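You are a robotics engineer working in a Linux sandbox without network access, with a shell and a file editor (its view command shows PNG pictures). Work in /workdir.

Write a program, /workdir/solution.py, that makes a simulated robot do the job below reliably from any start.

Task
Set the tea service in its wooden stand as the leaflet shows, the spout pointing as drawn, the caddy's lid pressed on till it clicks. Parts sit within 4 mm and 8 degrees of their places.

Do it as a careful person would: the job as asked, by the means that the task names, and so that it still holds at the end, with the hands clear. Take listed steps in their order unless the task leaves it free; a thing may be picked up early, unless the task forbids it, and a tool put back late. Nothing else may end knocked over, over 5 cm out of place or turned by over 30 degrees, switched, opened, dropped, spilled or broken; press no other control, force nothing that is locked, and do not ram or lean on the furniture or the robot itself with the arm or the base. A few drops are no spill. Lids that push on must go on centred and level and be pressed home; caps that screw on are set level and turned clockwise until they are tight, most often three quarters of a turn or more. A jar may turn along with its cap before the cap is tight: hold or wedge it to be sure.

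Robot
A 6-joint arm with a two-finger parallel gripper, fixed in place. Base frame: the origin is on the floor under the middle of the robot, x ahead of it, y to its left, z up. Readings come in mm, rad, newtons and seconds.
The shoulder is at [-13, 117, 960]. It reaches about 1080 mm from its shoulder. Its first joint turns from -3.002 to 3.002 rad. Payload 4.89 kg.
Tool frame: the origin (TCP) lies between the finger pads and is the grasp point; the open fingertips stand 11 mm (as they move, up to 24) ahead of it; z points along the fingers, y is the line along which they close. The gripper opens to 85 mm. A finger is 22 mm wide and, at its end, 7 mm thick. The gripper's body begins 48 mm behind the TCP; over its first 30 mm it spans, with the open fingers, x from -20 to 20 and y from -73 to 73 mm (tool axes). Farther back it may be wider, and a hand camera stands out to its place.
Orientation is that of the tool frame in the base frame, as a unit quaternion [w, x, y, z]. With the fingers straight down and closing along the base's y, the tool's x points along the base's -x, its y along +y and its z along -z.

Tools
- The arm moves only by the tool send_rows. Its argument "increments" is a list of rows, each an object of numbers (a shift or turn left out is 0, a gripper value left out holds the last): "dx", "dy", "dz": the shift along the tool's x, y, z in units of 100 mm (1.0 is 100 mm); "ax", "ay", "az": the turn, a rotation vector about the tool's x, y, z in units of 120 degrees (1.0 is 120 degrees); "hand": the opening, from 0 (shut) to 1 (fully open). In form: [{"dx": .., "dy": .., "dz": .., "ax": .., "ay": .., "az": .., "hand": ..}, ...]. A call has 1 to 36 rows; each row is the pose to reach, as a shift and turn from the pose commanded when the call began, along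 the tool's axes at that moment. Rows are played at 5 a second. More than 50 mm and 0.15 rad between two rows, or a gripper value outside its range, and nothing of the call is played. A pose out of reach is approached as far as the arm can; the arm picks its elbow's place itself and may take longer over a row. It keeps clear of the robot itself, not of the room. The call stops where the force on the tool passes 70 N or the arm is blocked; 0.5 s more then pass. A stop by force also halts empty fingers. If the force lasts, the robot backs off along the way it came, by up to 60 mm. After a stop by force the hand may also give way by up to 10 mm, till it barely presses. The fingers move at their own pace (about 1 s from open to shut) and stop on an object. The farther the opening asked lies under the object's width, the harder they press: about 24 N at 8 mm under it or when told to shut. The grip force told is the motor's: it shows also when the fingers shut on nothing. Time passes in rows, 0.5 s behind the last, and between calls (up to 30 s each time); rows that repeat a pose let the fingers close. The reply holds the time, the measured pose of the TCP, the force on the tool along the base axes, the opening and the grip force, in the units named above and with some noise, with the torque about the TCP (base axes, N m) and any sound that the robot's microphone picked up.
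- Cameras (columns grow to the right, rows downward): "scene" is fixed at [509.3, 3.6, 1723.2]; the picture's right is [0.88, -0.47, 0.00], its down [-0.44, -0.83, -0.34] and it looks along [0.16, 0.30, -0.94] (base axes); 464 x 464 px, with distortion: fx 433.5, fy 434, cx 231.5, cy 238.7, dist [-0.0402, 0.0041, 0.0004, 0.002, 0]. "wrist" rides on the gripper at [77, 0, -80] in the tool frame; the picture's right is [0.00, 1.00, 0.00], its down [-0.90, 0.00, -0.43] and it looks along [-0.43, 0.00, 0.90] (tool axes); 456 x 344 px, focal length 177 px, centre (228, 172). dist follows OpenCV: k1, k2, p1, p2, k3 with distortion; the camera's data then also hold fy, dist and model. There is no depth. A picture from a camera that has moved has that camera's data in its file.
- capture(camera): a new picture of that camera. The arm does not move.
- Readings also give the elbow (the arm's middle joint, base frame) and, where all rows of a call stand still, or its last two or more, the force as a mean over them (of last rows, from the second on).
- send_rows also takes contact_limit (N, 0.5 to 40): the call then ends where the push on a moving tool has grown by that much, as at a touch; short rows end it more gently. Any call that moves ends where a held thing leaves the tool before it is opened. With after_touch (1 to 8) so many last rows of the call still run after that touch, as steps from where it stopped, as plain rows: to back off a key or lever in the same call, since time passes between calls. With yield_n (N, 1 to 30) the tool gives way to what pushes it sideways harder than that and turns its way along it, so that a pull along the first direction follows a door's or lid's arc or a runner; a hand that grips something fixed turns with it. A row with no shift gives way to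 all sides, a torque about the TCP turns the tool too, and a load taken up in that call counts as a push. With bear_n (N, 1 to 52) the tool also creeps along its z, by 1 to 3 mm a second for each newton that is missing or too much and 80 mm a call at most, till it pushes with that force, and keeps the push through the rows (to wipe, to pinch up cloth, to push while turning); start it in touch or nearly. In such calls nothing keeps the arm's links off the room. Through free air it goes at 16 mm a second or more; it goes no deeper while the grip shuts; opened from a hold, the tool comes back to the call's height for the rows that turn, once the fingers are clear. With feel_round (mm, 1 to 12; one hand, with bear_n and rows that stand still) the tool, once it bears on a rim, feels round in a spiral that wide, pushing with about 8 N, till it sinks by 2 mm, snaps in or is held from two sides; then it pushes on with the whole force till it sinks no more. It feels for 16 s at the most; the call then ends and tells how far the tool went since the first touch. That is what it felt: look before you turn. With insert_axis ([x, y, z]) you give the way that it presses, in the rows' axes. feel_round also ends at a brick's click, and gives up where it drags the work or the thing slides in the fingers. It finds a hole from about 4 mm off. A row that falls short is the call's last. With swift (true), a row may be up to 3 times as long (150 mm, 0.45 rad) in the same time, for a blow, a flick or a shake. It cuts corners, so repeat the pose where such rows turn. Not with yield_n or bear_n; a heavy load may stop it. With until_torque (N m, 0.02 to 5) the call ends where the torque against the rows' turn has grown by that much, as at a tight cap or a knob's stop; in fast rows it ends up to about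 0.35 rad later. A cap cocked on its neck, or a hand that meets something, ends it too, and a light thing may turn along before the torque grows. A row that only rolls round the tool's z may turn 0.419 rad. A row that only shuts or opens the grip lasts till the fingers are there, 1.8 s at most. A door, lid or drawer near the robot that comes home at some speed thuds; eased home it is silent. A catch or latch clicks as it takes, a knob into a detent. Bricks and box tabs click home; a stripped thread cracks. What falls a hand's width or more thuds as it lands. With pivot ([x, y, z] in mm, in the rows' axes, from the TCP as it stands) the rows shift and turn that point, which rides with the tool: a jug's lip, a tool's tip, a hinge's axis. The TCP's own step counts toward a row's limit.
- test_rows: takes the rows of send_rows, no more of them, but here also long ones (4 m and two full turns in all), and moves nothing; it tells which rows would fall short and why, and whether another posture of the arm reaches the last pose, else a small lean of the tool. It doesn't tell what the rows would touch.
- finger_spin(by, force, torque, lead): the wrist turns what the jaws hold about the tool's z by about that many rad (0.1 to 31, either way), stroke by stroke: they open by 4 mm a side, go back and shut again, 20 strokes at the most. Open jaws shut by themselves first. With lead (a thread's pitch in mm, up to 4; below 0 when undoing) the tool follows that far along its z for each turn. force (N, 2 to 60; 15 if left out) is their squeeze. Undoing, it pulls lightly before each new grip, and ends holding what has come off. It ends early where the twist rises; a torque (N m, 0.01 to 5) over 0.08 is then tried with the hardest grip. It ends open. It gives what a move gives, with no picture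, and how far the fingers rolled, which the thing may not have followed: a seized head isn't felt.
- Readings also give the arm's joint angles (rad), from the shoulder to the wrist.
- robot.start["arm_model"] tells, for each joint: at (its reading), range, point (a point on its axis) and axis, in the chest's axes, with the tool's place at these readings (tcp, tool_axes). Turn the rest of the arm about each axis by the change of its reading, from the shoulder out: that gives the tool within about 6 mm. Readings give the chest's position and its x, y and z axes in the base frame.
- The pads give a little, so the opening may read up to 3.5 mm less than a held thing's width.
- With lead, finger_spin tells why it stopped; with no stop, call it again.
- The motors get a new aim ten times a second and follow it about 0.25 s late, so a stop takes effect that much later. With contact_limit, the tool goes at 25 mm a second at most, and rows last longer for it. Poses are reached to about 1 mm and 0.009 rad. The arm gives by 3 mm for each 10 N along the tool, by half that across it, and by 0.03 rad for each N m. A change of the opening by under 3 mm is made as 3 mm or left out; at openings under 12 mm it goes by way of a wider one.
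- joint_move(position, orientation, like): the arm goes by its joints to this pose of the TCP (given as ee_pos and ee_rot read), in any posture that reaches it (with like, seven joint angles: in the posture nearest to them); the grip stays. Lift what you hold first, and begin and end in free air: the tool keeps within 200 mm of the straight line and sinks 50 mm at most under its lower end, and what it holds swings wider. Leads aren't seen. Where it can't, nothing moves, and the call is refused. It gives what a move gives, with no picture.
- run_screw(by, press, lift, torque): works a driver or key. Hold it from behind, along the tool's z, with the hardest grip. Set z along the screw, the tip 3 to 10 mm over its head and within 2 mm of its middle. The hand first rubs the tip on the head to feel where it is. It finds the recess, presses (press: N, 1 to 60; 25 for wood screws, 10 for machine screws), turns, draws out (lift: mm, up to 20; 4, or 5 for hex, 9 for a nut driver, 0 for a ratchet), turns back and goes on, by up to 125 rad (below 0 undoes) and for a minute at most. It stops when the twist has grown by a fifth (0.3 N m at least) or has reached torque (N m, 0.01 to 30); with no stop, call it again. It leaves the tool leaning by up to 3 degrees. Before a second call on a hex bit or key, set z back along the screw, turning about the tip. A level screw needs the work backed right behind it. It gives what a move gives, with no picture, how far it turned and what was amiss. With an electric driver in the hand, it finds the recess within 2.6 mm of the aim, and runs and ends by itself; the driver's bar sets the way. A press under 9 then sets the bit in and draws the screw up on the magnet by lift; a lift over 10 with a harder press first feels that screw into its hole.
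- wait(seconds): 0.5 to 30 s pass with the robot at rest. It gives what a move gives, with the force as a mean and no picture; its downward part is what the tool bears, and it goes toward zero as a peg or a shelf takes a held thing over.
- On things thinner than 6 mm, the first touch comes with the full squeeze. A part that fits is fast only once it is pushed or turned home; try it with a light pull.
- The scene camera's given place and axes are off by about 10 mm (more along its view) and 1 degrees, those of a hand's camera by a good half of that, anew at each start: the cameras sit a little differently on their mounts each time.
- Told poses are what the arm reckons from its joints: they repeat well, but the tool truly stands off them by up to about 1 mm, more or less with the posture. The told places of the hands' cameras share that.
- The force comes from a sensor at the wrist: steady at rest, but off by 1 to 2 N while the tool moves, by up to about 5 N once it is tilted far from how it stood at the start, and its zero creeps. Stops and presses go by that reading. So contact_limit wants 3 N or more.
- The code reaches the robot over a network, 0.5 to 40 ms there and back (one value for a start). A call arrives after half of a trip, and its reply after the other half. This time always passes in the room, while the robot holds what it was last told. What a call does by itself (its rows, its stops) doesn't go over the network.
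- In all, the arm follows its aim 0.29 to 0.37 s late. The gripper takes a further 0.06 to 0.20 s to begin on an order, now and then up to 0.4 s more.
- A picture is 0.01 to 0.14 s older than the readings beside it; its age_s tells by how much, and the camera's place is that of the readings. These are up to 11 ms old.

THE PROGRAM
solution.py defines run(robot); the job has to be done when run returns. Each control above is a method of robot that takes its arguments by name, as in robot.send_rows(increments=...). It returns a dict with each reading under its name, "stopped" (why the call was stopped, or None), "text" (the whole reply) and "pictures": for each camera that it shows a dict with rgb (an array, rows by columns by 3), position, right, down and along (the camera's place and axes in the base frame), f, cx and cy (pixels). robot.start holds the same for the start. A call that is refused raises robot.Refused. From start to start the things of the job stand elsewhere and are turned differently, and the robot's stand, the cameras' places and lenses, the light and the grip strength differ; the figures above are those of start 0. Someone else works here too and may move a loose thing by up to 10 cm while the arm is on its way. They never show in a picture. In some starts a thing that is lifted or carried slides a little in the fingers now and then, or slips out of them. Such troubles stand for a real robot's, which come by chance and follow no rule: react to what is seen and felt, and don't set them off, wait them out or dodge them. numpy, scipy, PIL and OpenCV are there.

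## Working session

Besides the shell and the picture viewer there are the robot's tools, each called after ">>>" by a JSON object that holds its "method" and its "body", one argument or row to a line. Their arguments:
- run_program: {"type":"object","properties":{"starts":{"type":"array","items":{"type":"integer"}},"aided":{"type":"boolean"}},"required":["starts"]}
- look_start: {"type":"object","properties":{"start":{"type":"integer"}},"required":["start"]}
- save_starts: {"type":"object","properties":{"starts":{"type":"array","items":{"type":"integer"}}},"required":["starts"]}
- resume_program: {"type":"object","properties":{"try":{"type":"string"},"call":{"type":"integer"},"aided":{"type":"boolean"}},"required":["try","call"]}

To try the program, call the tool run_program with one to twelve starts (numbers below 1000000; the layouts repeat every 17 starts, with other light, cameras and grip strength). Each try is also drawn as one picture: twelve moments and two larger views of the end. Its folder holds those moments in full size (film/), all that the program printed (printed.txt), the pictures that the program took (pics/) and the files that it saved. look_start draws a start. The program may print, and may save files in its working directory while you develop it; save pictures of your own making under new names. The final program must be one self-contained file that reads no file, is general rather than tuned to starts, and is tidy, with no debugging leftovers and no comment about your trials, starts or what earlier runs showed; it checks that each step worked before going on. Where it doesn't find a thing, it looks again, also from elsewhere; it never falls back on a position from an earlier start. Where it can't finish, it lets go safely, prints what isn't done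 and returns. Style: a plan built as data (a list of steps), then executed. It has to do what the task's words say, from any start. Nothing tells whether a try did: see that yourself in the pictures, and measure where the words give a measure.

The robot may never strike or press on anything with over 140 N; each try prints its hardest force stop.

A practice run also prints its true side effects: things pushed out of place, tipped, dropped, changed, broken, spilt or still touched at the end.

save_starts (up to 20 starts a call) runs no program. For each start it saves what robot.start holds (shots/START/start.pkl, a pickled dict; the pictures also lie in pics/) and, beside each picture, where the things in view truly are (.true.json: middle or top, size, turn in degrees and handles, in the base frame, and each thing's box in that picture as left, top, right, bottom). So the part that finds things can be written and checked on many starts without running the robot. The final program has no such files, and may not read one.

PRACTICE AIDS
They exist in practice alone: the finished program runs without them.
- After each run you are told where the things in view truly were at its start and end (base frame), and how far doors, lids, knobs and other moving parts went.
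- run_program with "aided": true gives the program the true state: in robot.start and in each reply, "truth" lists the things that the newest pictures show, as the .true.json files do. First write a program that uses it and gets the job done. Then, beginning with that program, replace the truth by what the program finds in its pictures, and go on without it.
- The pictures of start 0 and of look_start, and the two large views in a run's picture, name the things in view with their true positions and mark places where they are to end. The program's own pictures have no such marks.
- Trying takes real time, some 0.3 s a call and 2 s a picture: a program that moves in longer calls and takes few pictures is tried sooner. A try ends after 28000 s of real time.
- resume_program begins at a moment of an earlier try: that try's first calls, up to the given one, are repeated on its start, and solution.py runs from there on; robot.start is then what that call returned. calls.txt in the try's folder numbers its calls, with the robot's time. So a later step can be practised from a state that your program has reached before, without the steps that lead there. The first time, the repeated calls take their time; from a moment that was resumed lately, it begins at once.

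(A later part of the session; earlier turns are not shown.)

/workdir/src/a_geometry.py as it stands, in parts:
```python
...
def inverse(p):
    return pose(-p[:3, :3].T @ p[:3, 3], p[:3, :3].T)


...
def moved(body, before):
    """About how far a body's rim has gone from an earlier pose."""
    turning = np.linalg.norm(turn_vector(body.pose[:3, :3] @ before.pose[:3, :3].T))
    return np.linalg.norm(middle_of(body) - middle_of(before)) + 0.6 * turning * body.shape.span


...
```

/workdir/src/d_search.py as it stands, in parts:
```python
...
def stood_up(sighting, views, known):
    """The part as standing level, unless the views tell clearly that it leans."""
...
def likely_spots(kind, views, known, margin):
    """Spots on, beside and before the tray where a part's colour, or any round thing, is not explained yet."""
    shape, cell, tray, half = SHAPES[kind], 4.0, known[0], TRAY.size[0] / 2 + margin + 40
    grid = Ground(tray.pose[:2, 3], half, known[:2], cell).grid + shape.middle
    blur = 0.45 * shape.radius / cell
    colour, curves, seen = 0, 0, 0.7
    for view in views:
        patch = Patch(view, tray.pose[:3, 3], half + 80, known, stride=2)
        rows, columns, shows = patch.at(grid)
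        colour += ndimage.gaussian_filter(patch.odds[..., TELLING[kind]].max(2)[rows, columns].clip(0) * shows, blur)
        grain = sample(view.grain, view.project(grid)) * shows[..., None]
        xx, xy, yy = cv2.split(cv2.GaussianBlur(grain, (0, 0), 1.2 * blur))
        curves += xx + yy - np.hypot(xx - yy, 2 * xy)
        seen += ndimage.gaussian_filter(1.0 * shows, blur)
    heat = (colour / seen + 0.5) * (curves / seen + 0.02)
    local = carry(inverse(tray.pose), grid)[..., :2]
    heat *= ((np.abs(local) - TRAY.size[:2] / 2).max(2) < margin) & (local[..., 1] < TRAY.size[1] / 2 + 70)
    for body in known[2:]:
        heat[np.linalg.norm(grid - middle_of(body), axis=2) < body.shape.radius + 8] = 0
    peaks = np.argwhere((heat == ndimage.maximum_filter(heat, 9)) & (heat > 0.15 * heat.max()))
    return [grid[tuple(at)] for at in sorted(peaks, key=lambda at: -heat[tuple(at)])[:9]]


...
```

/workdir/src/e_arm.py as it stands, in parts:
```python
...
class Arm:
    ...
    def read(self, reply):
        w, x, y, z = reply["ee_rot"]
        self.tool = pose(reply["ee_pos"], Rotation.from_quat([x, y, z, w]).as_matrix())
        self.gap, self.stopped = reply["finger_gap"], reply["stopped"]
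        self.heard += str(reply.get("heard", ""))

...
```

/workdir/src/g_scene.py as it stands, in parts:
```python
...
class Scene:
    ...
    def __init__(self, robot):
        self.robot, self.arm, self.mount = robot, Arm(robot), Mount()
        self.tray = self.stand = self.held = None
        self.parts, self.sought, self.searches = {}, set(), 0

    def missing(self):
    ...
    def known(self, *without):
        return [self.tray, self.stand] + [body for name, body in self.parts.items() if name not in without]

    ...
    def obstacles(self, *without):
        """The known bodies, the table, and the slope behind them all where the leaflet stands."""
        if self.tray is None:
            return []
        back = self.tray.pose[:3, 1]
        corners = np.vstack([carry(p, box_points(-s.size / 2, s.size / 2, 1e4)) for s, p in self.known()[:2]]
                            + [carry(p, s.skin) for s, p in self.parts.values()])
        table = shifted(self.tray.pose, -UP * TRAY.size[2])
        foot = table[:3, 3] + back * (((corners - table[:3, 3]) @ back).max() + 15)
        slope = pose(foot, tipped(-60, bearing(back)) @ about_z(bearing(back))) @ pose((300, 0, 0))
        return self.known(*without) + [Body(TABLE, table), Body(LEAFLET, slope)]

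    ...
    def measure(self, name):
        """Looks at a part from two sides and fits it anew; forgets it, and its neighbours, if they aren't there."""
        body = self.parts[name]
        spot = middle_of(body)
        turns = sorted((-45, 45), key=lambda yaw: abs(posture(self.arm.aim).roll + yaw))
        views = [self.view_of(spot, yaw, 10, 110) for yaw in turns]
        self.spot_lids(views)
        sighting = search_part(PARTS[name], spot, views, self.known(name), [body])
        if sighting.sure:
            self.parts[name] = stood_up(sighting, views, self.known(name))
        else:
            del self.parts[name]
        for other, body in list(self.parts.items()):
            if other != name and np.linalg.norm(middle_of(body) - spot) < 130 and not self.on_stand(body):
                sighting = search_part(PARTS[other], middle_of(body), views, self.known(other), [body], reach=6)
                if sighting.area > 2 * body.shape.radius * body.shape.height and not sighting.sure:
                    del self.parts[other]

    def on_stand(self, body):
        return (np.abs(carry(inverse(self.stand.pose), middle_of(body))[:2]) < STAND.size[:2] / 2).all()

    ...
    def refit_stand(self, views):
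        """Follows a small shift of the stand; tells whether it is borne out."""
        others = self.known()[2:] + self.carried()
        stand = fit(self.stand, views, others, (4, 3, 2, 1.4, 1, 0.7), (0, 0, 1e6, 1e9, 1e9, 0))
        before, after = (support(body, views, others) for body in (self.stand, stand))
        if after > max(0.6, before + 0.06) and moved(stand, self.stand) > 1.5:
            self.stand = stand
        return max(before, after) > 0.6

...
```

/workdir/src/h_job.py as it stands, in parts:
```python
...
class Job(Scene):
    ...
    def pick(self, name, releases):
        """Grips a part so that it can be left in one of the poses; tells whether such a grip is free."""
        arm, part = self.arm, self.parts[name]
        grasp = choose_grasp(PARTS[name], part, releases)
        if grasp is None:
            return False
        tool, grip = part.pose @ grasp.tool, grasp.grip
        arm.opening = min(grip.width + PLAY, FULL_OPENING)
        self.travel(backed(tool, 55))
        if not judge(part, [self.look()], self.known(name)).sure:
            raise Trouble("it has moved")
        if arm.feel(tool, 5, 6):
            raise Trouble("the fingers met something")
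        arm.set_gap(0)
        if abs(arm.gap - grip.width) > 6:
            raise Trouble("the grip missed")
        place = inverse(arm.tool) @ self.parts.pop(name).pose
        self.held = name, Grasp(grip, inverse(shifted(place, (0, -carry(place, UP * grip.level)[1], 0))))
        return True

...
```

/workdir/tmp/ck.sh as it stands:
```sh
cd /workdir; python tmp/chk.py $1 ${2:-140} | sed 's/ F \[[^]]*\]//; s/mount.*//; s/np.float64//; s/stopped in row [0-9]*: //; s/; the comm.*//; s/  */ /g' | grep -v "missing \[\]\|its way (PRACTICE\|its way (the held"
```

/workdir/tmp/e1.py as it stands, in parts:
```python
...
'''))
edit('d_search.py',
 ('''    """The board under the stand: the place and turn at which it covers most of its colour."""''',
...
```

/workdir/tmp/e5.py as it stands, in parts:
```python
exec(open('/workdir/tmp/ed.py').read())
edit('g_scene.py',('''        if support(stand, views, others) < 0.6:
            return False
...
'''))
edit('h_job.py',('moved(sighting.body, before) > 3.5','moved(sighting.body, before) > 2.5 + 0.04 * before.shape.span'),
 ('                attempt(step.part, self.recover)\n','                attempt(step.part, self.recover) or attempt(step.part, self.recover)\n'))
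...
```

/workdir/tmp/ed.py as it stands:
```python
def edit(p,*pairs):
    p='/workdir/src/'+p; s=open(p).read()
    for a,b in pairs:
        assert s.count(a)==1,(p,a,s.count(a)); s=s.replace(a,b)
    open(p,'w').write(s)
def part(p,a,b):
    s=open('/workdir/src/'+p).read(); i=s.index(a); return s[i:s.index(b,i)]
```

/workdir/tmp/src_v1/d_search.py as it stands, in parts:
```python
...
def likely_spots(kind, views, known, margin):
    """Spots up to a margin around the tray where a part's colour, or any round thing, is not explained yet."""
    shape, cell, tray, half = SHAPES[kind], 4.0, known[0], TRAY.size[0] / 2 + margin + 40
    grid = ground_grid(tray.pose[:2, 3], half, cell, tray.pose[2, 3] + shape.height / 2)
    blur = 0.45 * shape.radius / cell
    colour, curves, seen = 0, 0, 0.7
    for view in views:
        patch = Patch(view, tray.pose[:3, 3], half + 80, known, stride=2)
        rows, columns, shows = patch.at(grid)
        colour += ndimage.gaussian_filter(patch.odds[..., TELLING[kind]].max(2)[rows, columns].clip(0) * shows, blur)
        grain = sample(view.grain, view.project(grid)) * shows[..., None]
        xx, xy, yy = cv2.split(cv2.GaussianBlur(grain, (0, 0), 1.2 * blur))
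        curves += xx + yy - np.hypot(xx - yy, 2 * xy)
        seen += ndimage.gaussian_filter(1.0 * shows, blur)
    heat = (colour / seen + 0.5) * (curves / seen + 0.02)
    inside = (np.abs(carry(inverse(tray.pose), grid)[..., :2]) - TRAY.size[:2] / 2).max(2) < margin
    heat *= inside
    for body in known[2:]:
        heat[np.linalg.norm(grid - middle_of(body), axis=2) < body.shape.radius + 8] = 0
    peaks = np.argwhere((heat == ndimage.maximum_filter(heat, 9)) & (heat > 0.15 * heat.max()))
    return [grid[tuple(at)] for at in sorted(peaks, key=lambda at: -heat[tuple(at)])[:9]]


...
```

>>> {"method": "run_program", "body": {
  "starts": [133,135,141,143,149,150],
  "aided": true
}}

```text
start 133: the program ran to its end; ended at 699 s after 320 calls; force stops 0; side effects: none; picture: runs/018_start133/film.png
truly, at the start (base frame, mm): wooden tea stand middle [705.0, 330.0, 760.0], turned -90.0 degrees; clay teapot middle [796.0, 642.0, 768.0], turned -36.0 degrees; tea pitcher middle [481.0, 135.0, 772.0], turned 50.0 degrees; tea caddy middle [733.0, 74.0, 775.0], turned -89.0 degrees; small tea cup middle [458.0, 594.0, 756.0], turned 111.0 degrees; small tea cup middle [574.0, 568.0, 763.0], turned -173.0 degrees; small tea cup middle [521.0, 488.0, 763.0], turned -160.0 degrees; small tea cup middle [584.0, 82.0, 763.0], turned 46.0 degrees; teapot lid middle [483.0, 272.0, 755.0], turned -70.0 degrees; tea strainer middle [570.0, 380.0, 758.0], turned 108.0 degrees; caddy lid middle [575.0, 163.0, 753.0], turned 26.0 degrees; tea things board middle [650.0, 330.0, 739.0], turned -90.0 degrees
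truly, at the end (base frame, mm): wooden tea stand middle [705.0, 330.0, 760.0], turned -90.0 degrees; clay teapot middle [738.0, 396.0, 787.0], turned -88.0 degrees; tea pitcher middle [742.0, 295.0, 791.0], turned 62.0 degrees; tea caddy middle [741.0, 227.0, 791.0], turned -44.0 degrees; small tea cup middle [656.0, 296.0, 779.0], turned 22.0 degrees; small tea cup middle [656.0, 433.0, 779.0], turned 132.0 degrees; small tea cup middle [656.0, 365.0, 779.0], turned -115.0 degrees; small tea cup middle [655.0, 228.0, 779.0], turned 60.0 degrees; teapot lid middle [737.0, 396.0, 820.0], turned -80.0 degrees; tea strainer middle [741.0, 295.0, 817.0], turned 101.0 degrees; caddy lid middle [741.0, 227.0, 824.0], turned 17.0 degrees; tea things board middle [650.0, 330.0, 739.0], turned -90.0 degrees; tea service leaflet middle [995.0, 265.0, 868.0], turned -102.0 degrees

start 135: the program ran to its end; ended at 1546 s after 688 calls; force stops 0; side effects: none; picture: runs/018_start135/film.png
truly, at the start (base frame, mm): wooden tea stand middle [805.0, 330.0, 760.0], turned -90.0 degrees; clay teapot middle [830.0, 559.0, 771.0], turned -90.0 degrees; tea pitcher middle [828.0, 73.0, 775.0], turned -35.0 degrees; tea caddy middle [681.0, 138.0, 775.0], turned 117.0 degrees; small tea cup middle [681.0, 544.0, 763.0], turned -69.0 degrees; small tea cup middle [560.0, 573.0, 756.0], turned 87.0 degrees; small tea cup middle [598.0, 469.0, 763.0], turned -137.0 degrees; small tea cup middle [560.0, 110.0, 756.0], turned -85.0 degrees; teapot lid middle [663.0, 289.0, 758.0], turned -59.0 degrees; tea strainer middle [597.0, 380.0, 758.0], turned 52.0 degrees; caddy lid middle [598.0, 199.0, 753.0], turned -59.0 degrees
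truly, at the end (base frame, mm): wooden tea stand middle [805.0, 330.0, 760.0], turned -90.0 degrees; clay teapot middle [838.0, 396.0, 787.0], turned -93.0 degrees; tea pitcher middle [841.0, 294.0, 791.0], turned -44.0 degrees; tea caddy middle [841.0, 226.0, 791.0], turned 139.0 degrees; small tea cup middle [755.0, 431.0, 779.0], turned 149.0 degrees; small tea cup middle [755.0, 296.0, 779.0], turned -20.0 degrees; small tea cup middle [755.0, 364.0, 779.0], turned -122.0 degrees; small tea cup middle [755.0, 227.0, 779.0], turned -93.0 degrees; teapot lid middle [838.0, 396.0, 820.0], turned -134.0 degrees; tea strainer middle [841.0, 294.0, 817.0], turned 53.0 degrees; caddy lid middle [841.0, 226.0, 824.0], turned -35.0 degrees; tea things board middle [750.0, 330.0, 739.0], turned -90.0 degrees

start 141: the program ran to its end; ended at 841 s after 382 calls; force stops 0; side effects: none; picture: runs/018_start141/film.png
truly, at the start (base frame, mm): wooden tea stand middle [818.0, 70.0, 760.0], turned -88.0 degrees; clay teapot middle [858.0, 320.0, 771.0], turned -167.0 degrees; tea pitcher middle [602.0, -188.0, 772.0], turned 173.0 degrees; tea caddy middle [868.0, -162.0, 775.0], turned 39.0 degrees; small tea cup middle [564.0, 228.0, 756.0], turned -84.0 degrees; small tea cup middle [616.0, 333.0, 763.0], turned -124.0 degrees; small tea cup middle [742.0, 316.0, 763.0], turned -163.0 degrees; small tea cup middle [753.0, -127.0, 763.0], turned 23.0 degrees; teapot lid middle [665.0, 20.0, 758.0], turned -88.0 degrees; tea strainer middle [683.0, 102.0, 758.0], turned -70.0 degrees; caddy lid middle [635.0, -53.0, 753.0], turned 89.0 degrees
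truly, at the end (base frame, mm): wooden tea stand middle [818.0, 70.0, 760.0], turned -88.0 degrees; clay teapot middle [849.0, 138.0, 787.0], turned -88.0 degrees; tea pitcher middle [857.0, 36.0, 791.0], turned 174.0 degrees; tea caddy middle [858.0, -32.0, 791.0], turned 10.0 degrees; small tea cup middle [771.0, 35.0, 779.0], turned 152.0 degrees; small tea cup middle [766.0, 103.0, 779.0], turned -122.0 degrees; small tea cup middle [765.0, 170.0, 779.0], turned -171.0 degrees; small tea cup middle [772.0, -34.0, 779.0], turned 56.0 degrees; teapot lid middle [848.0, 139.0, 820.0], turned -80.0 degrees; tea strainer middle [857.0, 36.0, 817.0], turned -70.0 degrees; caddy lid middle [858.0, -32.0, 824.0], turned 82.0 degrees; tea things board middle [763.0, 68.0, 739.0], turned -88.0 degrees; tea service leaflet middle [1111.0, 69.0, 868.0], turned -89.0 degrees

start 143: the program ran to its end; ended at 780 s after 365 calls; force stops 0; side effects: none; picture: runs/018_start143/film.png
truly, at the start (base frame, mm): wooden tea stand middle [776.0, 287.0, 760.0], turned -89.0 degrees; clay teapot middle [841.0, 521.0, 771.0], turned -109.0 degrees; tea pitcher middle [590.0, -9.0, 775.0], turned -108.0 degrees; tea caddy middle [816.0, 51.0, 775.0], turned -156.0 degrees; small tea cup middle [677.0, 523.0, 763.0], turned -162.0 degrees; small tea cup middle [545.0, 538.0, 759.0], turned 38.0 degrees; small tea cup middle [577.0, 447.0, 763.0], turned 90.0 degrees; small tea cup middle [581.0, 75.0, 763.0], turned 71.0 degrees; teapot lid middle [555.0, 247.0, 755.0], turned 83.0 degrees; tea strainer middle [628.0, 357.0, 758.0], turned -80.0 degrees; caddy lid middle [717.0, 22.0, 753.0], turned -89.0 degrees
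truly, at the end (base frame, mm): wooden tea stand middle [776.0, 287.0, 760.0], turned -89.0 degrees; clay teapot middle [807.0, 354.0, 787.0], turned -89.0 degrees; tea pitcher middle [813.0, 253.0, 791.0], turned -75.0 degrees; tea caddy middle [814.0, 185.0, 791.0], turned 164.0 degrees; small tea cup middle [723.0, 389.0, 779.0], turned -166.0 degrees; small tea cup middle [727.0, 252.0, 779.0], turned 23.0 degrees; small tea cup middle [726.0, 320.0, 779.0], turned -31.0 degrees; small tea cup middle [729.0, 185.0, 779.0], turned 87.0 degrees; teapot lid middle [806.0, 355.0, 820.0], turned 81.0 degrees; tea strainer middle [813.0, 254.0, 817.0], turned -82.0 degrees; caddy lid middle [814.0, 185.0, 824.0], turned -110.0 degrees; tea things board middle [721.0, 286.0, 739.0], turned -89.0 degrees; tea service leaflet middle [1027.0, 314.0, 868.0], turned -87.0 degrees

start 149: the program ran to its end; ended at 700 s after 322 calls; force stops 0; side effects: none; picture: runs/018_start149/film.png
truly, at the start (base frame, mm): wooden tea stand middle [825.0, 210.0, 760.0], turned 99.0 degrees; clay teapot middle [908.0, 478.0, 771.0], turned 164.0 degrees; tea pitcher middle [626.0, 32.0, 775.0], turned 174.0 degrees; tea caddy middle [886.0, 9.0, 775.0], turned -57.0 degrees; small tea cup middle [788.0, 402.0, 763.0], turned 92.0 degrees; small tea cup middle [615.0, 485.0, 763.0], turned -15.0 degrees; small tea cup middle [671.0, 375.0, 763.0], turned 88.0 degrees; small tea cup middle [589.0, -39.0, 759.0], turned -165.0 degrees; teapot lid middle [662.0, 187.0, 758.0], turned -122.0 degrees; tea strainer middle [582.0, 316.0, 755.0], turned -165.0 degrees; caddy lid middle [619.0, 105.0, 753.0], turned 62.0 degrees
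truly, at the end (base frame, mm): wooden tea stand middle [825.0, 210.0, 760.0], turned 99.0 degrees; clay teapot middle [803.0, 140.0, 787.0], turned 98.0 degrees; tea pitcher middle [785.0, 240.0, 791.0], turned 167.0 degrees; tea caddy middle [772.0, 307.0, 791.0], turned -82.0 degrees; small tea cup middle [858.0, 320.0, 779.0], turned 90.0 degrees; small tea cup middle [880.0, 185.0, 779.0], turned -35.0 degrees; small tea cup middle [868.0, 251.0, 779.0], turned 93.0 degrees; small tea cup middle [891.0, 118.0, 779.0], turned 133.0 degrees; teapot lid middle [802.0, 141.0, 820.0], turned -128.0 degrees; tea strainer middle [786.0, 240.0, 817.0], turned 170.0 degrees; caddy lid middle [772.0, 307.0, 824.0], turned 49.0 degrees; tea things board middle [762.0, 200.0, 739.0], turned -91.0 degrees; tea service leaflet middle [1092.0, 120.0, 868.0], turned -86.0 degrees

start 150: the program ran to its end; ended at 940 s after 417 calls; force stops 0; side effects: none; picture: runs/018_start150/film.png
truly, at the start (base frame, mm): wooden tea stand middle [705.0, 330.0, 760.0], turned -90.0 degrees; clay teapot middle [796.0, 642.0, 768.0], turned -36.0 degrees; tea pitcher middle [481.0, 135.0, 772.0], turned 50.0 degrees; tea caddy middle [733.0, 74.0, 775.0], turned -89.0 degrees; small tea cup middle [458.0, 594.0, 756.0], turned 111.0 degrees; small tea cup middle [574.0, 568.0, 763.0], turned -173.0 degrees; small tea cup middle [521.0, 488.0, 763.0], turned -160.0 degrees; small tea cup middle [584.0, 82.0, 763.0], turned 46.0 degrees; teapot lid middle [483.0, 272.0, 755.0], turned -70.0 degrees; tea strainer middle [570.0, 380.0, 758.0], turned 108.0 degrees; caddy lid middle [575.0, 163.0, 753.0], turned 26.0 degrees
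truly, at the end (base frame, mm): wooden tea stand middle [705.0, 330.0, 760.0], turned -90.0 degrees; clay teapot middle [738.0, 396.0, 787.0], turned -90.0 degrees; tea pitcher middle [742.0, 294.0, 791.0], turned 64.0 degrees; tea caddy middle [742.0, 227.0, 791.0], turned -45.0 degrees; small tea cup middle [655.0, 297.0, 779.0], turned 168.0 degrees; small tea cup middle [656.0, 433.0, 779.0], turned 120.0 degrees; small tea cup middle [655.0, 363.0, 779.0], turned -160.0 degrees; small tea cup middle [654.0, 228.0, 779.0], turned 158.0 degrees; teapot lid middle [739.0, 396.0, 820.0], turned -68.0 degrees; tea strainer middle [741.0, 294.0, 817.0], turned 101.0 degrees; caddy lid middle [742.0, 227.0, 824.0], turned 41.0 degrees; tea things board middle [650.0, 330.0, 739.0], turned -90.0 degrees; tea service leaflet middle [995.0, 265.0, 868.0], turned -102.0 degrees
```

```bash
cd /workdir; export OMP_NUM_THREADS=1 OPENBLAS_NUM_THREADS=1; bash tmp/ck.sh 018 120 | sed 's/{} at .* PRACTICE DROP/drop/' | tr '\n' '|' | sed 's/|==/\n==/g; s/| ! /|/g'; grep -h "grasp lv [13][19]" runs/018*/printed.txt
```

```text
== 018_start133 ('OK', (1.4)) calls 314 pics 105 robot time 698.6 cpu 188 snap@ {'bear_n': 16}|#156 drop |#203 drop |#251 drop 
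== 018_start135 ('OK', (1.0)) calls 672 pics 253 robot time 1545.8 cpu 472 snap@ {'bear_n': 22}| teapot: it has moved|#60 {} at [770.4, 531.9, 823.6] gap 32.4 the held thing left the tool; the co|#111 drop |#200 drop |#232 drop |#281 drop |#327 search cpu 49 missing ['caddy'] | caddy: it is not to be seen|#381 {} at [1013.0, 242.8, 902.0] gap 21.2 the held thing left the tool; the|#413 drop |#445 drop |stand moved 1.7 [ 0.9 -1.4 0. ] e0.71 -> 0.80|stand moved 1.8 [-1.2 1.2 0. ] e0.50 -> 0.81|#520 drop |#597 drop 
== 018_start141 ('OK', (2.0)) calls 374 pics 131 robot time 840.5 cpu 215 snap@ {'bear_n': 16}|#49 drop |#92 drop | strainer: it has moved|#192 drop |#331 drop 
== 018_start143 ('OK', (2.4)) calls 357 pics 119 robot time 780.4 cpu 213 snap@ {'bear_n': 28}|#68 drop |#186 drop |#233 drop |#314 drop 
== 018_start149 ('OK', (2.2)) calls 316 pics 107 robot time 700.3 cpu 202 snap@ {'bear_n': 16}|#87 drop |#184 drop |#269 drop 
== 018_start150 ('OK', (1.4)) calls 405 pics 141 robot time 939.6 cpu 281 snap@ {'bear_n': 28}|#30 drop |#32 {} at [743.1, 439.3, 862.8] gap 27.5 the held thing left the tool; the co|#204 drop |stand moved 2.9 [2.2 0.6 0. ] e0.56 -> 0.74|stand moved 2.8 [1.7 0.1 0. ] e0.59 -> 0.63|stand moved 2.6 [-1.8 -0.7 0. ] e0.42 -> 0.79|#274 drop |#321 drop |#349 drop |#377 drop |   grasp lv 31 w 45 pitch 60 pick lean 15 roll 132 str 718 crowd 15.7 | put lean 60 roll 34 cost 10.1 cpu 2.0
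   grasp lv 31 w 62 pitch 90 pick lean 22 roll -3 str 796 crowd 4.0 | put lean 3 roll 4 cost 12.0 cpu 1.2
   grasp lv 19 w 44 pitch 144 pick lean 35 roll 8 str 423 crowd 2.0 | put lean 57 roll 17 cost 15.8 cpu 4.0
```

```bash
cd /workdir; export OMP_NUM_THREADS=1 OPENBLAS_NUM_THREADS=1; awk '/#281 /,/#47[0-9] /' runs/018_start135/printed.txt | grep -v "reviewed\|^   stand\|missing \[\]" | sed 's/ F \[[^]]*\]//; s/mount.*//; s/stopped in row [0-9]*: //; s/; the comm.*//; s/  */ /g' | cut -c1-150 | head -48; echo;  awk '/#204 /,/#27[0-9] /' runs/018_start150/printed.txt | grep -v "reviewed\|missing \[\]" | sed 's/ F \[[^]]*\]//; s/  */ /g' | cut -c1-150 | head -30
```

```text
! #281 {} at [1005.6, 292.6, 920.7] gap 0.0 PRACTICE DROP 
caddy: the arm was stopped on its way (PRACTICE DROP)
#282 let go off seat [-96.7 161.1 152.7] gap 0.0
#295 t681 measure cup 4 True at [558.8 109.8 756.3] tilt 85 c0.89 e0.77 err [-1.2 -0.2 0.3] truetilt 85 
! #327 search cpu 49 missing ['caddy'] 
caddy: it is not to be seen
#339 t795 measure cup 4 True at [558.9 109.8 755.9] tilt 85 c0.88 e0.77 err [-1.1 -0.2 -0.1] truetilt 85 
#375 t900 measure caddy True at [1016.4 243.3 765.4] tilt 0 c0.45 e0.82 err [ 0.4 0.3 -0.6] truetilt 0 
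 grasp lv 50 w 45 pitch 24 pick lean 24 roll -15 str 784 crowd 1.6 | put lean 24 roll -41 cost 0.7 cpu 0.5
! #381 {} at [1013.0, 242.8, 902.0] gap 21.2 the held thing left the tool
caddy: the arm was stopped on its way (the held thing left the tool
#382 let go off seat [-16.4 174.4 86. ] gap 0.0
#395 t934 measure cup 4 True at [559. 109.9 755.8] tilt 85 c0.88 e0.76 err [-1. -0.1 -0.2] truetilt 85 
#407 t969 measure caddy True at [960.8 172.8 756.9] tilt 89 c0.32 e0.80 err [-0.2 -0.2 -1.1] truetilt 90 
 grasp lv 50 w 45 pitch 84 pick lean 10 roll -90 str 764 crowd 2.7 | put lean 3 roll -27 cost 12.1 cpu 1.6
! #413 {} at [690.7, 309.5, 827.8] gap 0.0 PRACTICE DROP 
caddy: the arm was stopped on its way (PRACTICE DROP)
#414 let go off seat [-122.2 -119.1 60. ] gap 0.0
#427 t1011 measure cup 4 True at [558.7 109.7 756.5] tilt 85 c0.89 e0.76 err [-1.3 -0.3 0.5] truetilt 85 
#439 t1043 measure cup 1 True at [680.6 544. 762.1] tilt 1 c0.80 e0.72 err [-0.4 -0. -0.9] truetilt 0 
 grasp lv 36 w 45 pitch 0 pick lean 0 roll 3 str 718 crowd 1.6 | put lean 0 roll 7 cost 0.0 cpu 1.7
! #445 {} at [729.4, 469.4, 838.2] gap 0.0 PRACTICE DROP 
cup 1: the arm was stopped on its way (PRACTICE DROP)
#446 let go off seat [-37.6 -24.7 35.7] gap 0.0
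#459 t1083 measure cup 4 True at [558.8 109.7 756. ] tilt 85 c0.88 e0.76 err [-1.2 -0.3 -0. ] truetilt 85 
#471 t1112 measure cup 1 True at [730. 493.2 764.4] tilt 86 c0.93 e0.81 err [-0. 0.2 -0.6] truetilt 85 

! #204 {} at [631.3, 472.0, 840.1] gap 0.0 PRACTICE DROP 
cup 1: the arm was stopped on its way (PRACTICE DROP)
#205 let go off seat [-39.8 -23.8 37.6] gap 0.0
 stand moved 0.7 [ 0.6 -0. 0. ] e0.77 -> 0.79
#226 t536 measure cup 1 True at [631. 501.7 764.9] tilt 85 c0.91 e0.78 err [-0. 0.7 -0.1] truetilt 85 
 grasp lv 36 w 45 pitch 60 pick lean 25 roll -46 str 727 crowd 1.7 | put lean 60 roll -15 cost 4.5 cpu 2.3
#233 in hand gap 45.6 moved [-1. 0. 1.4] turn [-0. -1.9 0.9] c0.95 e0.83 err [-0.3 0.1 0.7] truetilt 1
! stand moved 2.9 [2.2 0.6 0. ] e0.56 -> 0.74
#235 in hand gap 45.6 moved [-1.2 0. 1.1] turn [-0. -2.3 1.1] c0.95 e0.80 err [ 0.2 -0.3 1. ] truetilt 1
! stand moved 2.8 [1.7 0.1 0. ] e0.59 -> 0.63
#237 let go off seat [-0.6 -0.4 1.9] gap 45.6
#243 t575 measure cup 1 True at [655.8 432.6 779.4] tilt 3 c0.96 e0.69 err [-0.2 -0.4 0.4] truetilt 0 SEAT [-0.1 -0.9 1.2] yaw 0
#247 t582 measure cup 2 True at [521.2 488.4 762.1] tilt 1 c0.90 e0.67 err [ 0.2 0.4 -0.9] truetilt 0 
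 grasp lv 36 w 45 pitch 0 pick lean 0 roll -10 str 562 crowd 1.6 | put lean 0 roll -25 cost 0.2 cpu 1.8
#254 in hand gap 44.4 moved [ 1.1 0. -1.4] turn [-0. 0.4 0. ] c0.95 e0.70 err [ 0.9 -0.1 -1.4] truetilt 0
! stand moved 2.6 [-1.8 -0.7 0. ] e0.42 -> 0.79
#256 in hand gap 44.4 moved [ 1. 0. -1.9] turn [-0.1 0.3 0. ] c0.95 e0.70 err [ 0.7 -0.3 -0.7] truetilt 0
 stand moved 0.5 [ 0.1 -0.4 0. ] e0.75 -> 0.79
#258 let go off seat [ 0.6 0.5 -0.3] gap 44.4
#264 t617 measure cup 2 True at [655.2 363.1 779. ] tilt 2 c0.95 e0.70 err [0.2 0.1 0. ] truetilt 0 SEAT [ 1.1 -0.3 0.8] yaw 0
#268 t625 measure cup 3 True at [458.6 593.8 755.6] tilt 89 c0.95 e0.72 err [ 0.6 -0.2 -0.4] truetilt 86 
 grasp lv 36 w 45 pitch 48 pick lean 41 roll -132 str 515 crowd 2.0 | put lean 48 roll -15 cost 3.0 cpu 2.6
! #274 {} at [440.7, 584.3, 792.6] gap 0.0 PRACTICE DROP 
```

```bash
cd /workdir; export OMP_NUM_THREADS=1 OPENBLAS_NUM_THREADS=1; cat > tmp/e6.py <<'E'
exec(open('/workdir/tmp/ed.py').read())
edit('d_search.py',('TRAY.size[1] / 2 + 70','TRAY.size[1] / 2 + 130'),
 ('"""Spots on, beside and before the tray where','"""Spots up to a margin around the tray where'))
edit('g_scene.py',
 ('''        self.parts, self.sought, self.searches = {}, set(), 0
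''','''        self.parts, self.vacated = {}, []
        self.sought, self.searches = set(), 0
'''),
 ('for s, p in self.parts.values()])','for s, p in [*self.parts.values(), *self.vacated]])'),
 ('''        if after > max(0.6, before + 0.06) and moved(stand, self.stand) > 1.5:''','''        if after > max(0.6, before + 0.06) and moved(stand, self.stand) > (1.5 if len(views) > 1 else 4):'''),
 ('''            self.parts[name] = stood_up(sighting, views, self.known(name))
''','''            self.parts[name] = stood_up(sighting, views, self.known(name))
            if self.on_stand(sighting.body):
                self.refit_stand(views)
'''))
edit('h_job.py',('''        place = inverse(arm.tool) @ self.parts.pop(name).pose
''','''        self.vacated.append(self.parts.pop(name))
        place = inverse(arm.tool) @ part.pose
'''))
E
python tmp/e6.py; python tmp/build.py dev
```

```text
(no output)
```

>>> {"method": "run_program", "body": {
  "starts": [153,154,155,156,157,158,159,160,161],
  "aided": true
}}

```text
start 153: the program ran to its end; ended at 517 s after 228 calls; force stops 0; side effects: none; picture: runs/019_start153/film.png
truly, at the start (base frame, mm): wooden tea stand middle [805.0, 280.0, 760.0], turned -90.0 degrees; clay teapot middle [886.0, 541.0, 771.0], turned -166.0 degrees; tea pitcher middle [788.0, 21.0, 775.0], turned 151.0 degrees; tea caddy middle [897.0, 80.0, 775.0], turned -53.0 degrees; small tea cup middle [735.0, 500.0, 763.0], turned -90.0 degrees; small tea cup middle [626.0, 533.0, 763.0], turned -4.0 degrees; small tea cup middle [626.0, 431.0, 763.0], turned -60.0 degrees; small tea cup middle [608.0, 9.0, 763.0], turned -170.0 degrees; teapot lid middle [602.0, 227.0, 758.0], turned 21.0 degrees; tea strainer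 middle [668.0, 344.0, 758.0], turned 14.0 degrees; caddy lid middle [627.0, 113.0, 753.0], turned -172.0 degrees; tea things board middle [750.0, 280.0, 739.0], turned -90.0 degrees
truly, at the end (base frame, mm): wooden tea stand middle [805.0, 280.0, 760.0], turned -90.0 degrees; clay teapot middle [838.0, 347.0, 787.0], turned -91.0 degrees; tea pitcher middle [842.0, 244.0, 791.0], turned 173.0 degrees; tea caddy middle [842.0, 178.0, 791.0], turned -14.0 degrees; small tea cup middle [755.0, 382.0, 779.0], turned -102.0 degrees; small tea cup middle [755.0, 247.0, 779.0], turned -6.0 degrees; small tea cup middle [755.0, 314.0, 779.0], turned -90.0 degrees; small tea cup middle [755.0, 178.0, 779.0], turned -143.0 degrees; teapot lid middle [838.0, 347.0, 820.0], turned 21.0 degrees; tea strainer middle [841.0, 244.0, 817.0], turned 5.0 degrees; caddy lid middle [842.0, 178.0, 824.0], turned -150.0 degrees; tea things board middle [750.0, 280.0, 739.0], turned -90.0 degrees; tea service leaflet middle [1085.0, 228.0, 868.0], turned -103.0 degrees

start 154: the program ran to its end; ended at 567 s after 254 calls; force stops 0; side effects: none; picture: runs/019_start154/film.png
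truly, at the start (base frame, mm): wooden tea stand middle [800.0, 248.0, 760.0], turned -90.0 degrees; clay teapot middle [864.0, 542.0, 771.0], turned -90.0 degrees; tea pitcher middle [783.0, 48.0, 775.0], turned -6.0 degrees; tea caddy middle [850.0, 65.0, 775.0], turned -90.0 degrees; small tea cup middle [729.0, 514.0, 763.0], turned -135.0 degrees; small tea cup middle [602.0, 500.0, 763.0], turned -74.0 degrees; small tea cup middle [655.0, 425.0, 763.0], turned -90.0 degrees; small tea cup middle [678.0, 54.0, 763.0], turned -147.0 degrees; teapot lid middle [635.0, 232.0, 758.0], turned 101.0 degrees; tea strainer middle [651.0, 338.0, 758.0], turned 149.0 degrees; caddy lid middle [668.0, 153.0, 753.0], turned -84.0 degrees
truly, at the end (base frame, mm): wooden tea stand middle [800.0, 248.0, 760.0], turned -90.0 degrees; clay teapot middle [833.0, 314.0, 787.0], turned -90.0 degrees; tea pitcher middle [836.0, 213.0, 791.0], turned 10.0 degrees; tea caddy middle [836.0, 145.0, 791.0], turned -126.0 degrees; small tea cup middle [751.0, 350.0, 779.0], turned -138.0 degrees; small tea cup middle [750.0, 214.0, 779.0], turned -73.0 degrees; small tea cup middle [750.0, 282.0, 779.0], turned -93.0 degrees; small tea cup middle [750.0, 147.0, 779.0], turned -131.0 degrees; teapot lid middle [832.0, 315.0, 820.0], turned 100.0 degrees; tea strainer middle [837.0, 213.0, 817.0], turned 147.0 degrees; caddy lid middle [836.0, 145.0, 824.0], turned -64.0 degrees; tea things board middle [750.0, 280.0, 739.0], turned -90.0 degrees; tea service leaflet middle [1063.0, 336.0, 868.0], turned -88.0 degrees

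start 155: the program ran to its end; ended at 518 s after 229 calls; force stops 0; side effects: none; picture: runs/019_start155/film.png
truly, at the start (base frame, mm): wooden tea stand middle [777.0, 255.0, 760.0], turned -99.0 degrees; clay teapot middle [778.0, 505.0, 771.0], turned -90.0 degrees; tea pitcher middle [717.0, 55.0, 775.0], turned -100.0 degrees; tea caddy middle [809.0, 36.0, 775.0], turned 155.0 degrees; small tea cup middle [676.0, 478.0, 763.0], turned -69.0 degrees; small tea cup middle [508.0, 501.0, 756.0], turned -79.0 degrees; small tea cup middle [558.0, 424.0, 763.0], turned 93.0 degrees; small tea cup middle [636.0, 16.0, 763.0], turned 101.0 degrees; teapot lid middle [600.0, 230.0, 758.0], turned -90.0 degrees; tea strainer middle [570.0, 320.0, 758.0], turned 165.0 degrees; caddy lid middle [553.0, 145.0, 753.0], turned -120.0 degrees; tea things board middle [699.0, 275.0, 739.0], turned -90.0 degrees
truly, at the end (base frame, mm): wooden tea stand middle [778.0, 255.0, 760.0], turned -99.0 degrees; clay teapot middle [821.0, 315.0, 787.0], turned -99.0 degrees; tea pitcher middle [808.0, 213.0, 791.0], turned -81.0 degrees; tea caddy middle [797.0, 146.0, 791.0], turned -160.0 degrees; small tea cup middle [744.0, 362.0, 779.0], turned -75.0 degrees; small tea cup middle [724.0, 228.0, 779.0], turned -171.0 degrees; small tea cup middle [734.0, 296.0, 779.0], turned 84.0 degrees; small tea cup middle [713.0, 161.0, 779.0], turned 123.0 degrees; teapot lid middle [820.0, 314.0, 820.0], turned -88.0 degrees; tea strainer middle [808.0, 213.0, 817.0], turned 160.0 degrees; caddy lid middle [797.0, 146.0, 824.0], turned -103.0 degrees; tea things board middle [699.0, 275.0, 739.0], turned -90.0 degrees; tea service leaflet middle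 [1027.0, 287.0, 868.0], turned -83.0 degrees

start 156: the program ran to its end; ended at 509 s after 229 calls; force stops 0; side effects: none; picture: runs/019_start156/film.png
truly, at the start (base frame, mm): wooden tea stand middle [755.0, 280.0, 760.0], turned -90.0 degrees; clay teapot middle [840.0, 588.0, 769.0], turned -122.0 degrees; tea pitcher middle [714.0, 92.0, 775.0], turned -90.0 degrees; tea caddy middle [795.0, 28.0, 775.0], turned 120.0 degrees; small tea cup middle [685.0, 500.0, 763.0], turned -90.0 degrees; small tea cup middle [561.0, 577.0, 763.0], turned -69.0 degrees; small tea cup middle [565.0, 434.0, 763.0], turned 151.0 degrees; small tea cup middle [564.0, 25.0, 763.0], turned 78.0 degrees; teapot lid middle [620.0, 201.0, 758.0], turned -29.0 degrees; tea strainer middle [600.0, 295.0, 758.0], turned 177.0 degrees; caddy lid middle [538.0, 107.0, 751.0], turned -83.0 degrees; tea things board middle [700.0, 280.0, 739.0], turned -90.0 degrees
truly, at the end (base frame, mm): wooden tea stand middle [755.0, 280.0, 760.0], turned -90.0 degrees; clay teapot middle [788.0, 346.0, 787.0], turned -90.0 degrees; tea pitcher middle [792.0, 244.0, 791.0], turned -80.0 degrees; tea caddy middle [790.0, 178.0, 791.0], turned 86.0 degrees; small tea cup middle [705.0, 382.0, 779.0], turned -90.0 degrees; small tea cup middle [704.0, 246.0, 779.0], turned -81.0 degrees; small tea cup middle [705.0, 314.0, 779.0], turned 154.0 degrees; small tea cup middle [705.0, 178.0, 779.0], turned 94.0 degrees; teapot lid middle [787.0, 346.0, 820.0], turned -26.0 degrees; tea strainer middle [792.0, 243.0, 817.0], turned 178.0 degrees; caddy lid middle [790.0, 178.0, 824.0], turned -37.0 degrees; tea things board middle [700.0, 280.0, 739.0], turned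 -90.0 degrees; tea service leaflet middle [1062.0, 227.0, 868.0], turned -105.0 degrees

start 157: the program ran to its end; ended at 505 s after 229 calls; force stops 0; side effects: none; picture: runs/019_start157/film.png
truly, at the start (base frame, mm): wooden tea stand middle [662.0, 338.0, 760.0], turned -92.0 degrees; clay teapot middle [753.0, 643.0, 769.0], turned -33.0 degrees; tea pitcher middle [571.0, 88.0, 775.0], turned -51.0 degrees; tea caddy middle [688.0, 89.0, 775.0], turned 149.0 degrees; small tea cup middle [566.0, 546.0, 763.0], turned -97.0 degrees; small tea cup middle [494.0, 566.0, 763.0], turned 177.0 degrees; small tea cup middle [487.0, 498.0, 763.0], turned -5.0 degrees; small tea cup middle [479.0, 134.0, 763.0], turned -124.0 degrees; teapot lid middle [492.0, 303.0, 758.0], turned 27.0 degrees; tea strainer middle [509.0, 392.0, 758.0], turned -92.0 degrees; caddy lid middle [496.0, 211.0, 753.0], turned -125.0 degrees; tea things board middle [607.0, 340.0, 739.0], turned -92.0 degrees; tea service leaflet middle [928.0, 254.0, 868.0], turned -80.0 degrees
truly, at the end (base frame, mm): wooden tea stand middle [662.0, 338.0, 760.0], turned -92.0 degrees; clay teapot middle [699.0, 401.0, 787.0], turned -91.0 degrees; tea pitcher middle [698.0, 301.0, 791.0], turned -35.0 degrees; tea caddy middle [697.0, 233.0, 791.0], turned -170.0 degrees; small tea cup middle [616.0, 441.0, 779.0], turned -97.0 degrees; small tea cup middle [614.0, 373.0, 779.0], turned 174.0 degrees; small tea cup middle [611.0, 305.0, 779.0], turned -4.0 degrees; small tea cup middle [610.0, 237.0, 779.0], turned -109.0 degrees; teapot lid middle [699.0, 400.0, 820.0], turned 23.0 degrees; tea strainer middle [698.0, 300.0, 817.0], turned -95.0 degrees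; caddy lid middle [697.0, 233.0, 824.0], turned -120.0 degrees; tea things board middle [607.0, 340.0, 739.0], turned -92.0 degrees; tea service leaflet middle [928.0, 254.0, 868.0], turned -80.0 degrees

start 158: the program ran to its end; ended at 577 s after 259 calls; force stops 0; side effects: none; picture: runs/019_start158/film.png
truly, at the start (base frame, mm): wooden tea stand middle [818.0, 70.0, 760.0], turned -88.0 degrees; clay teapot middle [858.0, 320.0, 771.0], turned -167.0 degrees; tea pitcher middle [602.0, -188.0, 772.0], turned 173.0 degrees; tea caddy middle [868.0, -162.0, 775.0], turned 39.0 degrees; small tea cup middle [564.0, 228.0, 756.0], turned -84.0 degrees; small tea cup middle [616.0, 333.0, 763.0], turned -124.0 degrees; small tea cup middle [742.0, 316.0, 763.0], turned -163.0 degrees; small tea cup middle [753.0, -127.0, 763.0], turned 23.0 degrees; teapot lid middle [665.0, 20.0, 758.0], turned -88.0 degrees; tea strainer middle [683.0, 102.0, 758.0], turned -70.0 degrees; caddy lid middle [635.0, -53.0, 753.0], turned 89.0 degrees
truly, at the end (base frame, mm): wooden tea stand middle [818.0, 70.0, 760.0], turned -88.0 degrees; clay teapot middle [849.0, 138.0, 787.0], turned -88.0 degrees; tea pitcher middle [855.0, 36.0, 791.0], turned 155.0 degrees; tea caddy middle [859.0, -31.0, 791.0], turned 25.0 degrees; small tea cup middle [771.0, 34.0, 779.0], turned 154.0 degrees; small tea cup middle [767.0, 102.0, 779.0], turned -120.0 degrees; small tea cup middle [764.0, 170.0, 779.0], turned -162.0 degrees; small tea cup middle [773.0, -34.0, 779.0], turned 48.0 degrees; teapot lid middle [848.0, 138.0, 820.0], turned -86.0 degrees; tea strainer middle [856.0, 36.0, 817.0], turned -74.0 degrees; caddy lid middle [859.0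, -31.0, 824.0], turned 74.0 degrees; tea things board middle [763.0, 68.0, 739.0], turned -88.0 degrees; tea service leaflet middle [1111.0, 69.0, 868.0], turned -89.0 degrees

start 159: the program ran to its end; ended at 500 s after 229 calls; force stops 0; side effects: none; picture: runs/019_start159/film.png
truly, at the start (base frame, mm): wooden tea stand middle [757.0, 324.0, 760.0], turned -86.0 degrees; clay teapot middle [835.0, 565.0, 771.0], turned -84.0 degrees; tea pitcher middle [733.0, 115.0, 775.0], turned 106.0 degrees; tea caddy middle [851.0, 135.0, 775.0], turned -171.0 degrees; small tea cup middle [673.0, 539.0, 763.0], turned -86.0 degrees; small tea cup middle [583.0, 572.0, 763.0], turned -124.0 degrees; small tea cup middle [568.0, 433.0, 763.0], turned 5.0 degrees; small tea cup middle [599.0, 44.0, 763.0], turned -9.0 degrees; teapot lid middle [629.0, 226.0, 758.0], turned -97.0 degrees; tea strainer middle [548.0, 349.0, 758.0], turned 110.0 degrees; caddy lid middle [633.0, 150.0, 753.0], turned -174.0 degrees; tea things board middle [702.0, 320.0, 739.0], turned -86.0 degrees
truly, at the end (base frame, mm): wooden tea stand middle [757.0, 324.0, 760.0], turned -86.0 degrees; clay teapot middle [787.0, 392.0, 787.0], turned -86.0 degrees; tea pitcher middle [796.0, 290.0, 791.0], turned 126.0 degrees; tea caddy middle [801.0, 222.0, 791.0], turned -124.0 degrees; small tea cup middle [701.0, 422.0, 779.0], turned -88.0 degrees; small tea cup middle [705.0, 355.0, 779.0], turned -125.0 degrees; small tea cup middle [709.0, 287.0, 779.0], turned 5.0 degrees; small tea cup middle [714.0, 218.0, 779.0], turned 6.0 degrees; teapot lid middle [787.0, 391.0, 820.0], turned -99.0 degrees; tea strainer middle [796.0, 289.0, 817.0],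 turned 110.0 degrees; caddy lid middle [801.0, 222.0, 824.0], turned -152.0 degrees; tea things board middle [702.0, 320.0, 739.0], turned -86.0 degrees; tea service leaflet middle [1056.0, 361.0, 868.0], turned -92.0 degrees

start 160: the program ran to its end; ended at 573 s after 256 calls; force stops 0; side effects: none; picture: runs/019_start160/film.png
truly, at the start (base frame, mm): wooden tea stand middle [776.0, 287.0, 760.0], turned -89.0 degrees; clay teapot middle [841.0, 521.0, 771.0], turned -109.0 degrees; tea pitcher middle [590.0, -9.0, 775.0], turned -108.0 degrees; tea caddy middle [816.0, 51.0, 775.0], turned -156.0 degrees; small tea cup middle [677.0, 523.0, 763.0], turned -162.0 degrees; small tea cup middle [545.0, 538.0, 759.0], turned 38.0 degrees; small tea cup middle [577.0, 447.0, 763.0], turned 90.0 degrees; small tea cup middle [581.0, 75.0, 763.0], turned 71.0 degrees; teapot lid middle [555.0, 247.0, 755.0], turned 83.0 degrees; tea strainer middle [628.0, 357.0, 758.0], turned -80.0 degrees; caddy lid middle [717.0, 22.0, 753.0], turned -89.0 degrees; tea things board middle [721.0, 286.0, 739.0], turned -89.0 degrees
truly, at the end (base frame, mm): wooden tea stand middle [776.0, 287.0, 760.0], turned -89.0 degrees; clay teapot middle [808.0, 353.0, 787.0], turned -89.0 degrees; tea pitcher middle [813.0, 251.0, 791.0], turned -122.0 degrees; tea caddy middle [815.0, 185.0, 791.0], turned 163.0 degrees; small tea cup middle [724.0, 388.0, 779.0], turned -169.0 degrees; small tea cup middle [728.0, 252.0, 779.0], turned 34.0 degrees; small tea cup middle [726.0, 320.0, 779.0], turned 92.0 degrees; small tea cup middle [729.0, 184.0, 779.0], turned 87.0 degrees; teapot lid middle [808.0, 352.0, 820.0], turned 84.0 degrees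; tea strainer middle [813.0, 251.0, 817.0], turned -90.0 degrees; caddy lid middle [815.0, 185.0, 824.0], turned -111.0 degrees; tea things board middle [721.0, 286.0, 739.0], turned -89.0 degrees; tea service leaflet middle [1027.0, 314.0, 868.0], turned -87.0 degrees

start 161: the program ran to its end; ended at 516 s after 228 calls; force stops 0; side effects: none; picture: runs/019_start161/film.png
truly, at the start (base frame, mm): wooden tea stand middle [759.0, 307.0, 760.0], turned -96.0 degrees; clay teapot middle [826.0, 592.0, 771.0], turned -58.0 degrees; tea pitcher middle [705.0, 105.0, 775.0], turned -90.0 degrees; tea caddy middle [793.0, 95.0, 775.0], turned 147.0 degrees; small tea cup middle [607.0, 564.0, 763.0], turned -102.0 degrees; small tea cup middle [551.0, 645.0, 759.0], turned 4.0 degrees; small tea cup middle [717.0, 525.0, 763.0], turned -98.0 degrees; small tea cup middle [633.0, 66.0, 763.0], turned -26.0 degrees; teapot lid middle [551.0, 76.0, 758.0], turned 125.0 degrees; tea strainer middle [578.0, 396.0, 758.0], turned -137.0 degrees; caddy lid middle [573.0, 177.0, 753.0], turned -137.0 degrees
truly, at the end (base frame, mm): wooden tea stand middle [759.0, 307.0, 760.0], turned -96.0 degrees; clay teapot middle [800.0, 369.0, 787.0], turned -95.0 degrees; tea pitcher middle [792.0, 267.0, 791.0], turned -75.0 degrees; tea caddy middle [784.0, 200.0, 791.0], turned -176.0 degrees; small tea cup middle [713.0, 347.0, 779.0], turned -95.0 degrees; small tea cup middle [707.0, 279.0, 779.0], turned -37.0 degrees; small tea cup middle [721.0, 414.0, 779.0], turned -101.0 degrees; small tea cup middle [698.0, 211.0, 779.0], turned -18.0 degrees; teapot lid middle [801.0, 369.0, 820.0], turned 131.0 degrees; tea strainer middle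 [791.0, 266.0, 817.0], turned -145.0 degrees; caddy lid middle [784.0, 200.0, 824.0], turned -124.0 degrees; tea things board middle [700.0, 330.0, 739.0], turned -90.0 degrees; tea service leaflet middle [1037.0, 263.0, 868.0], turned -82.0 degrees
```

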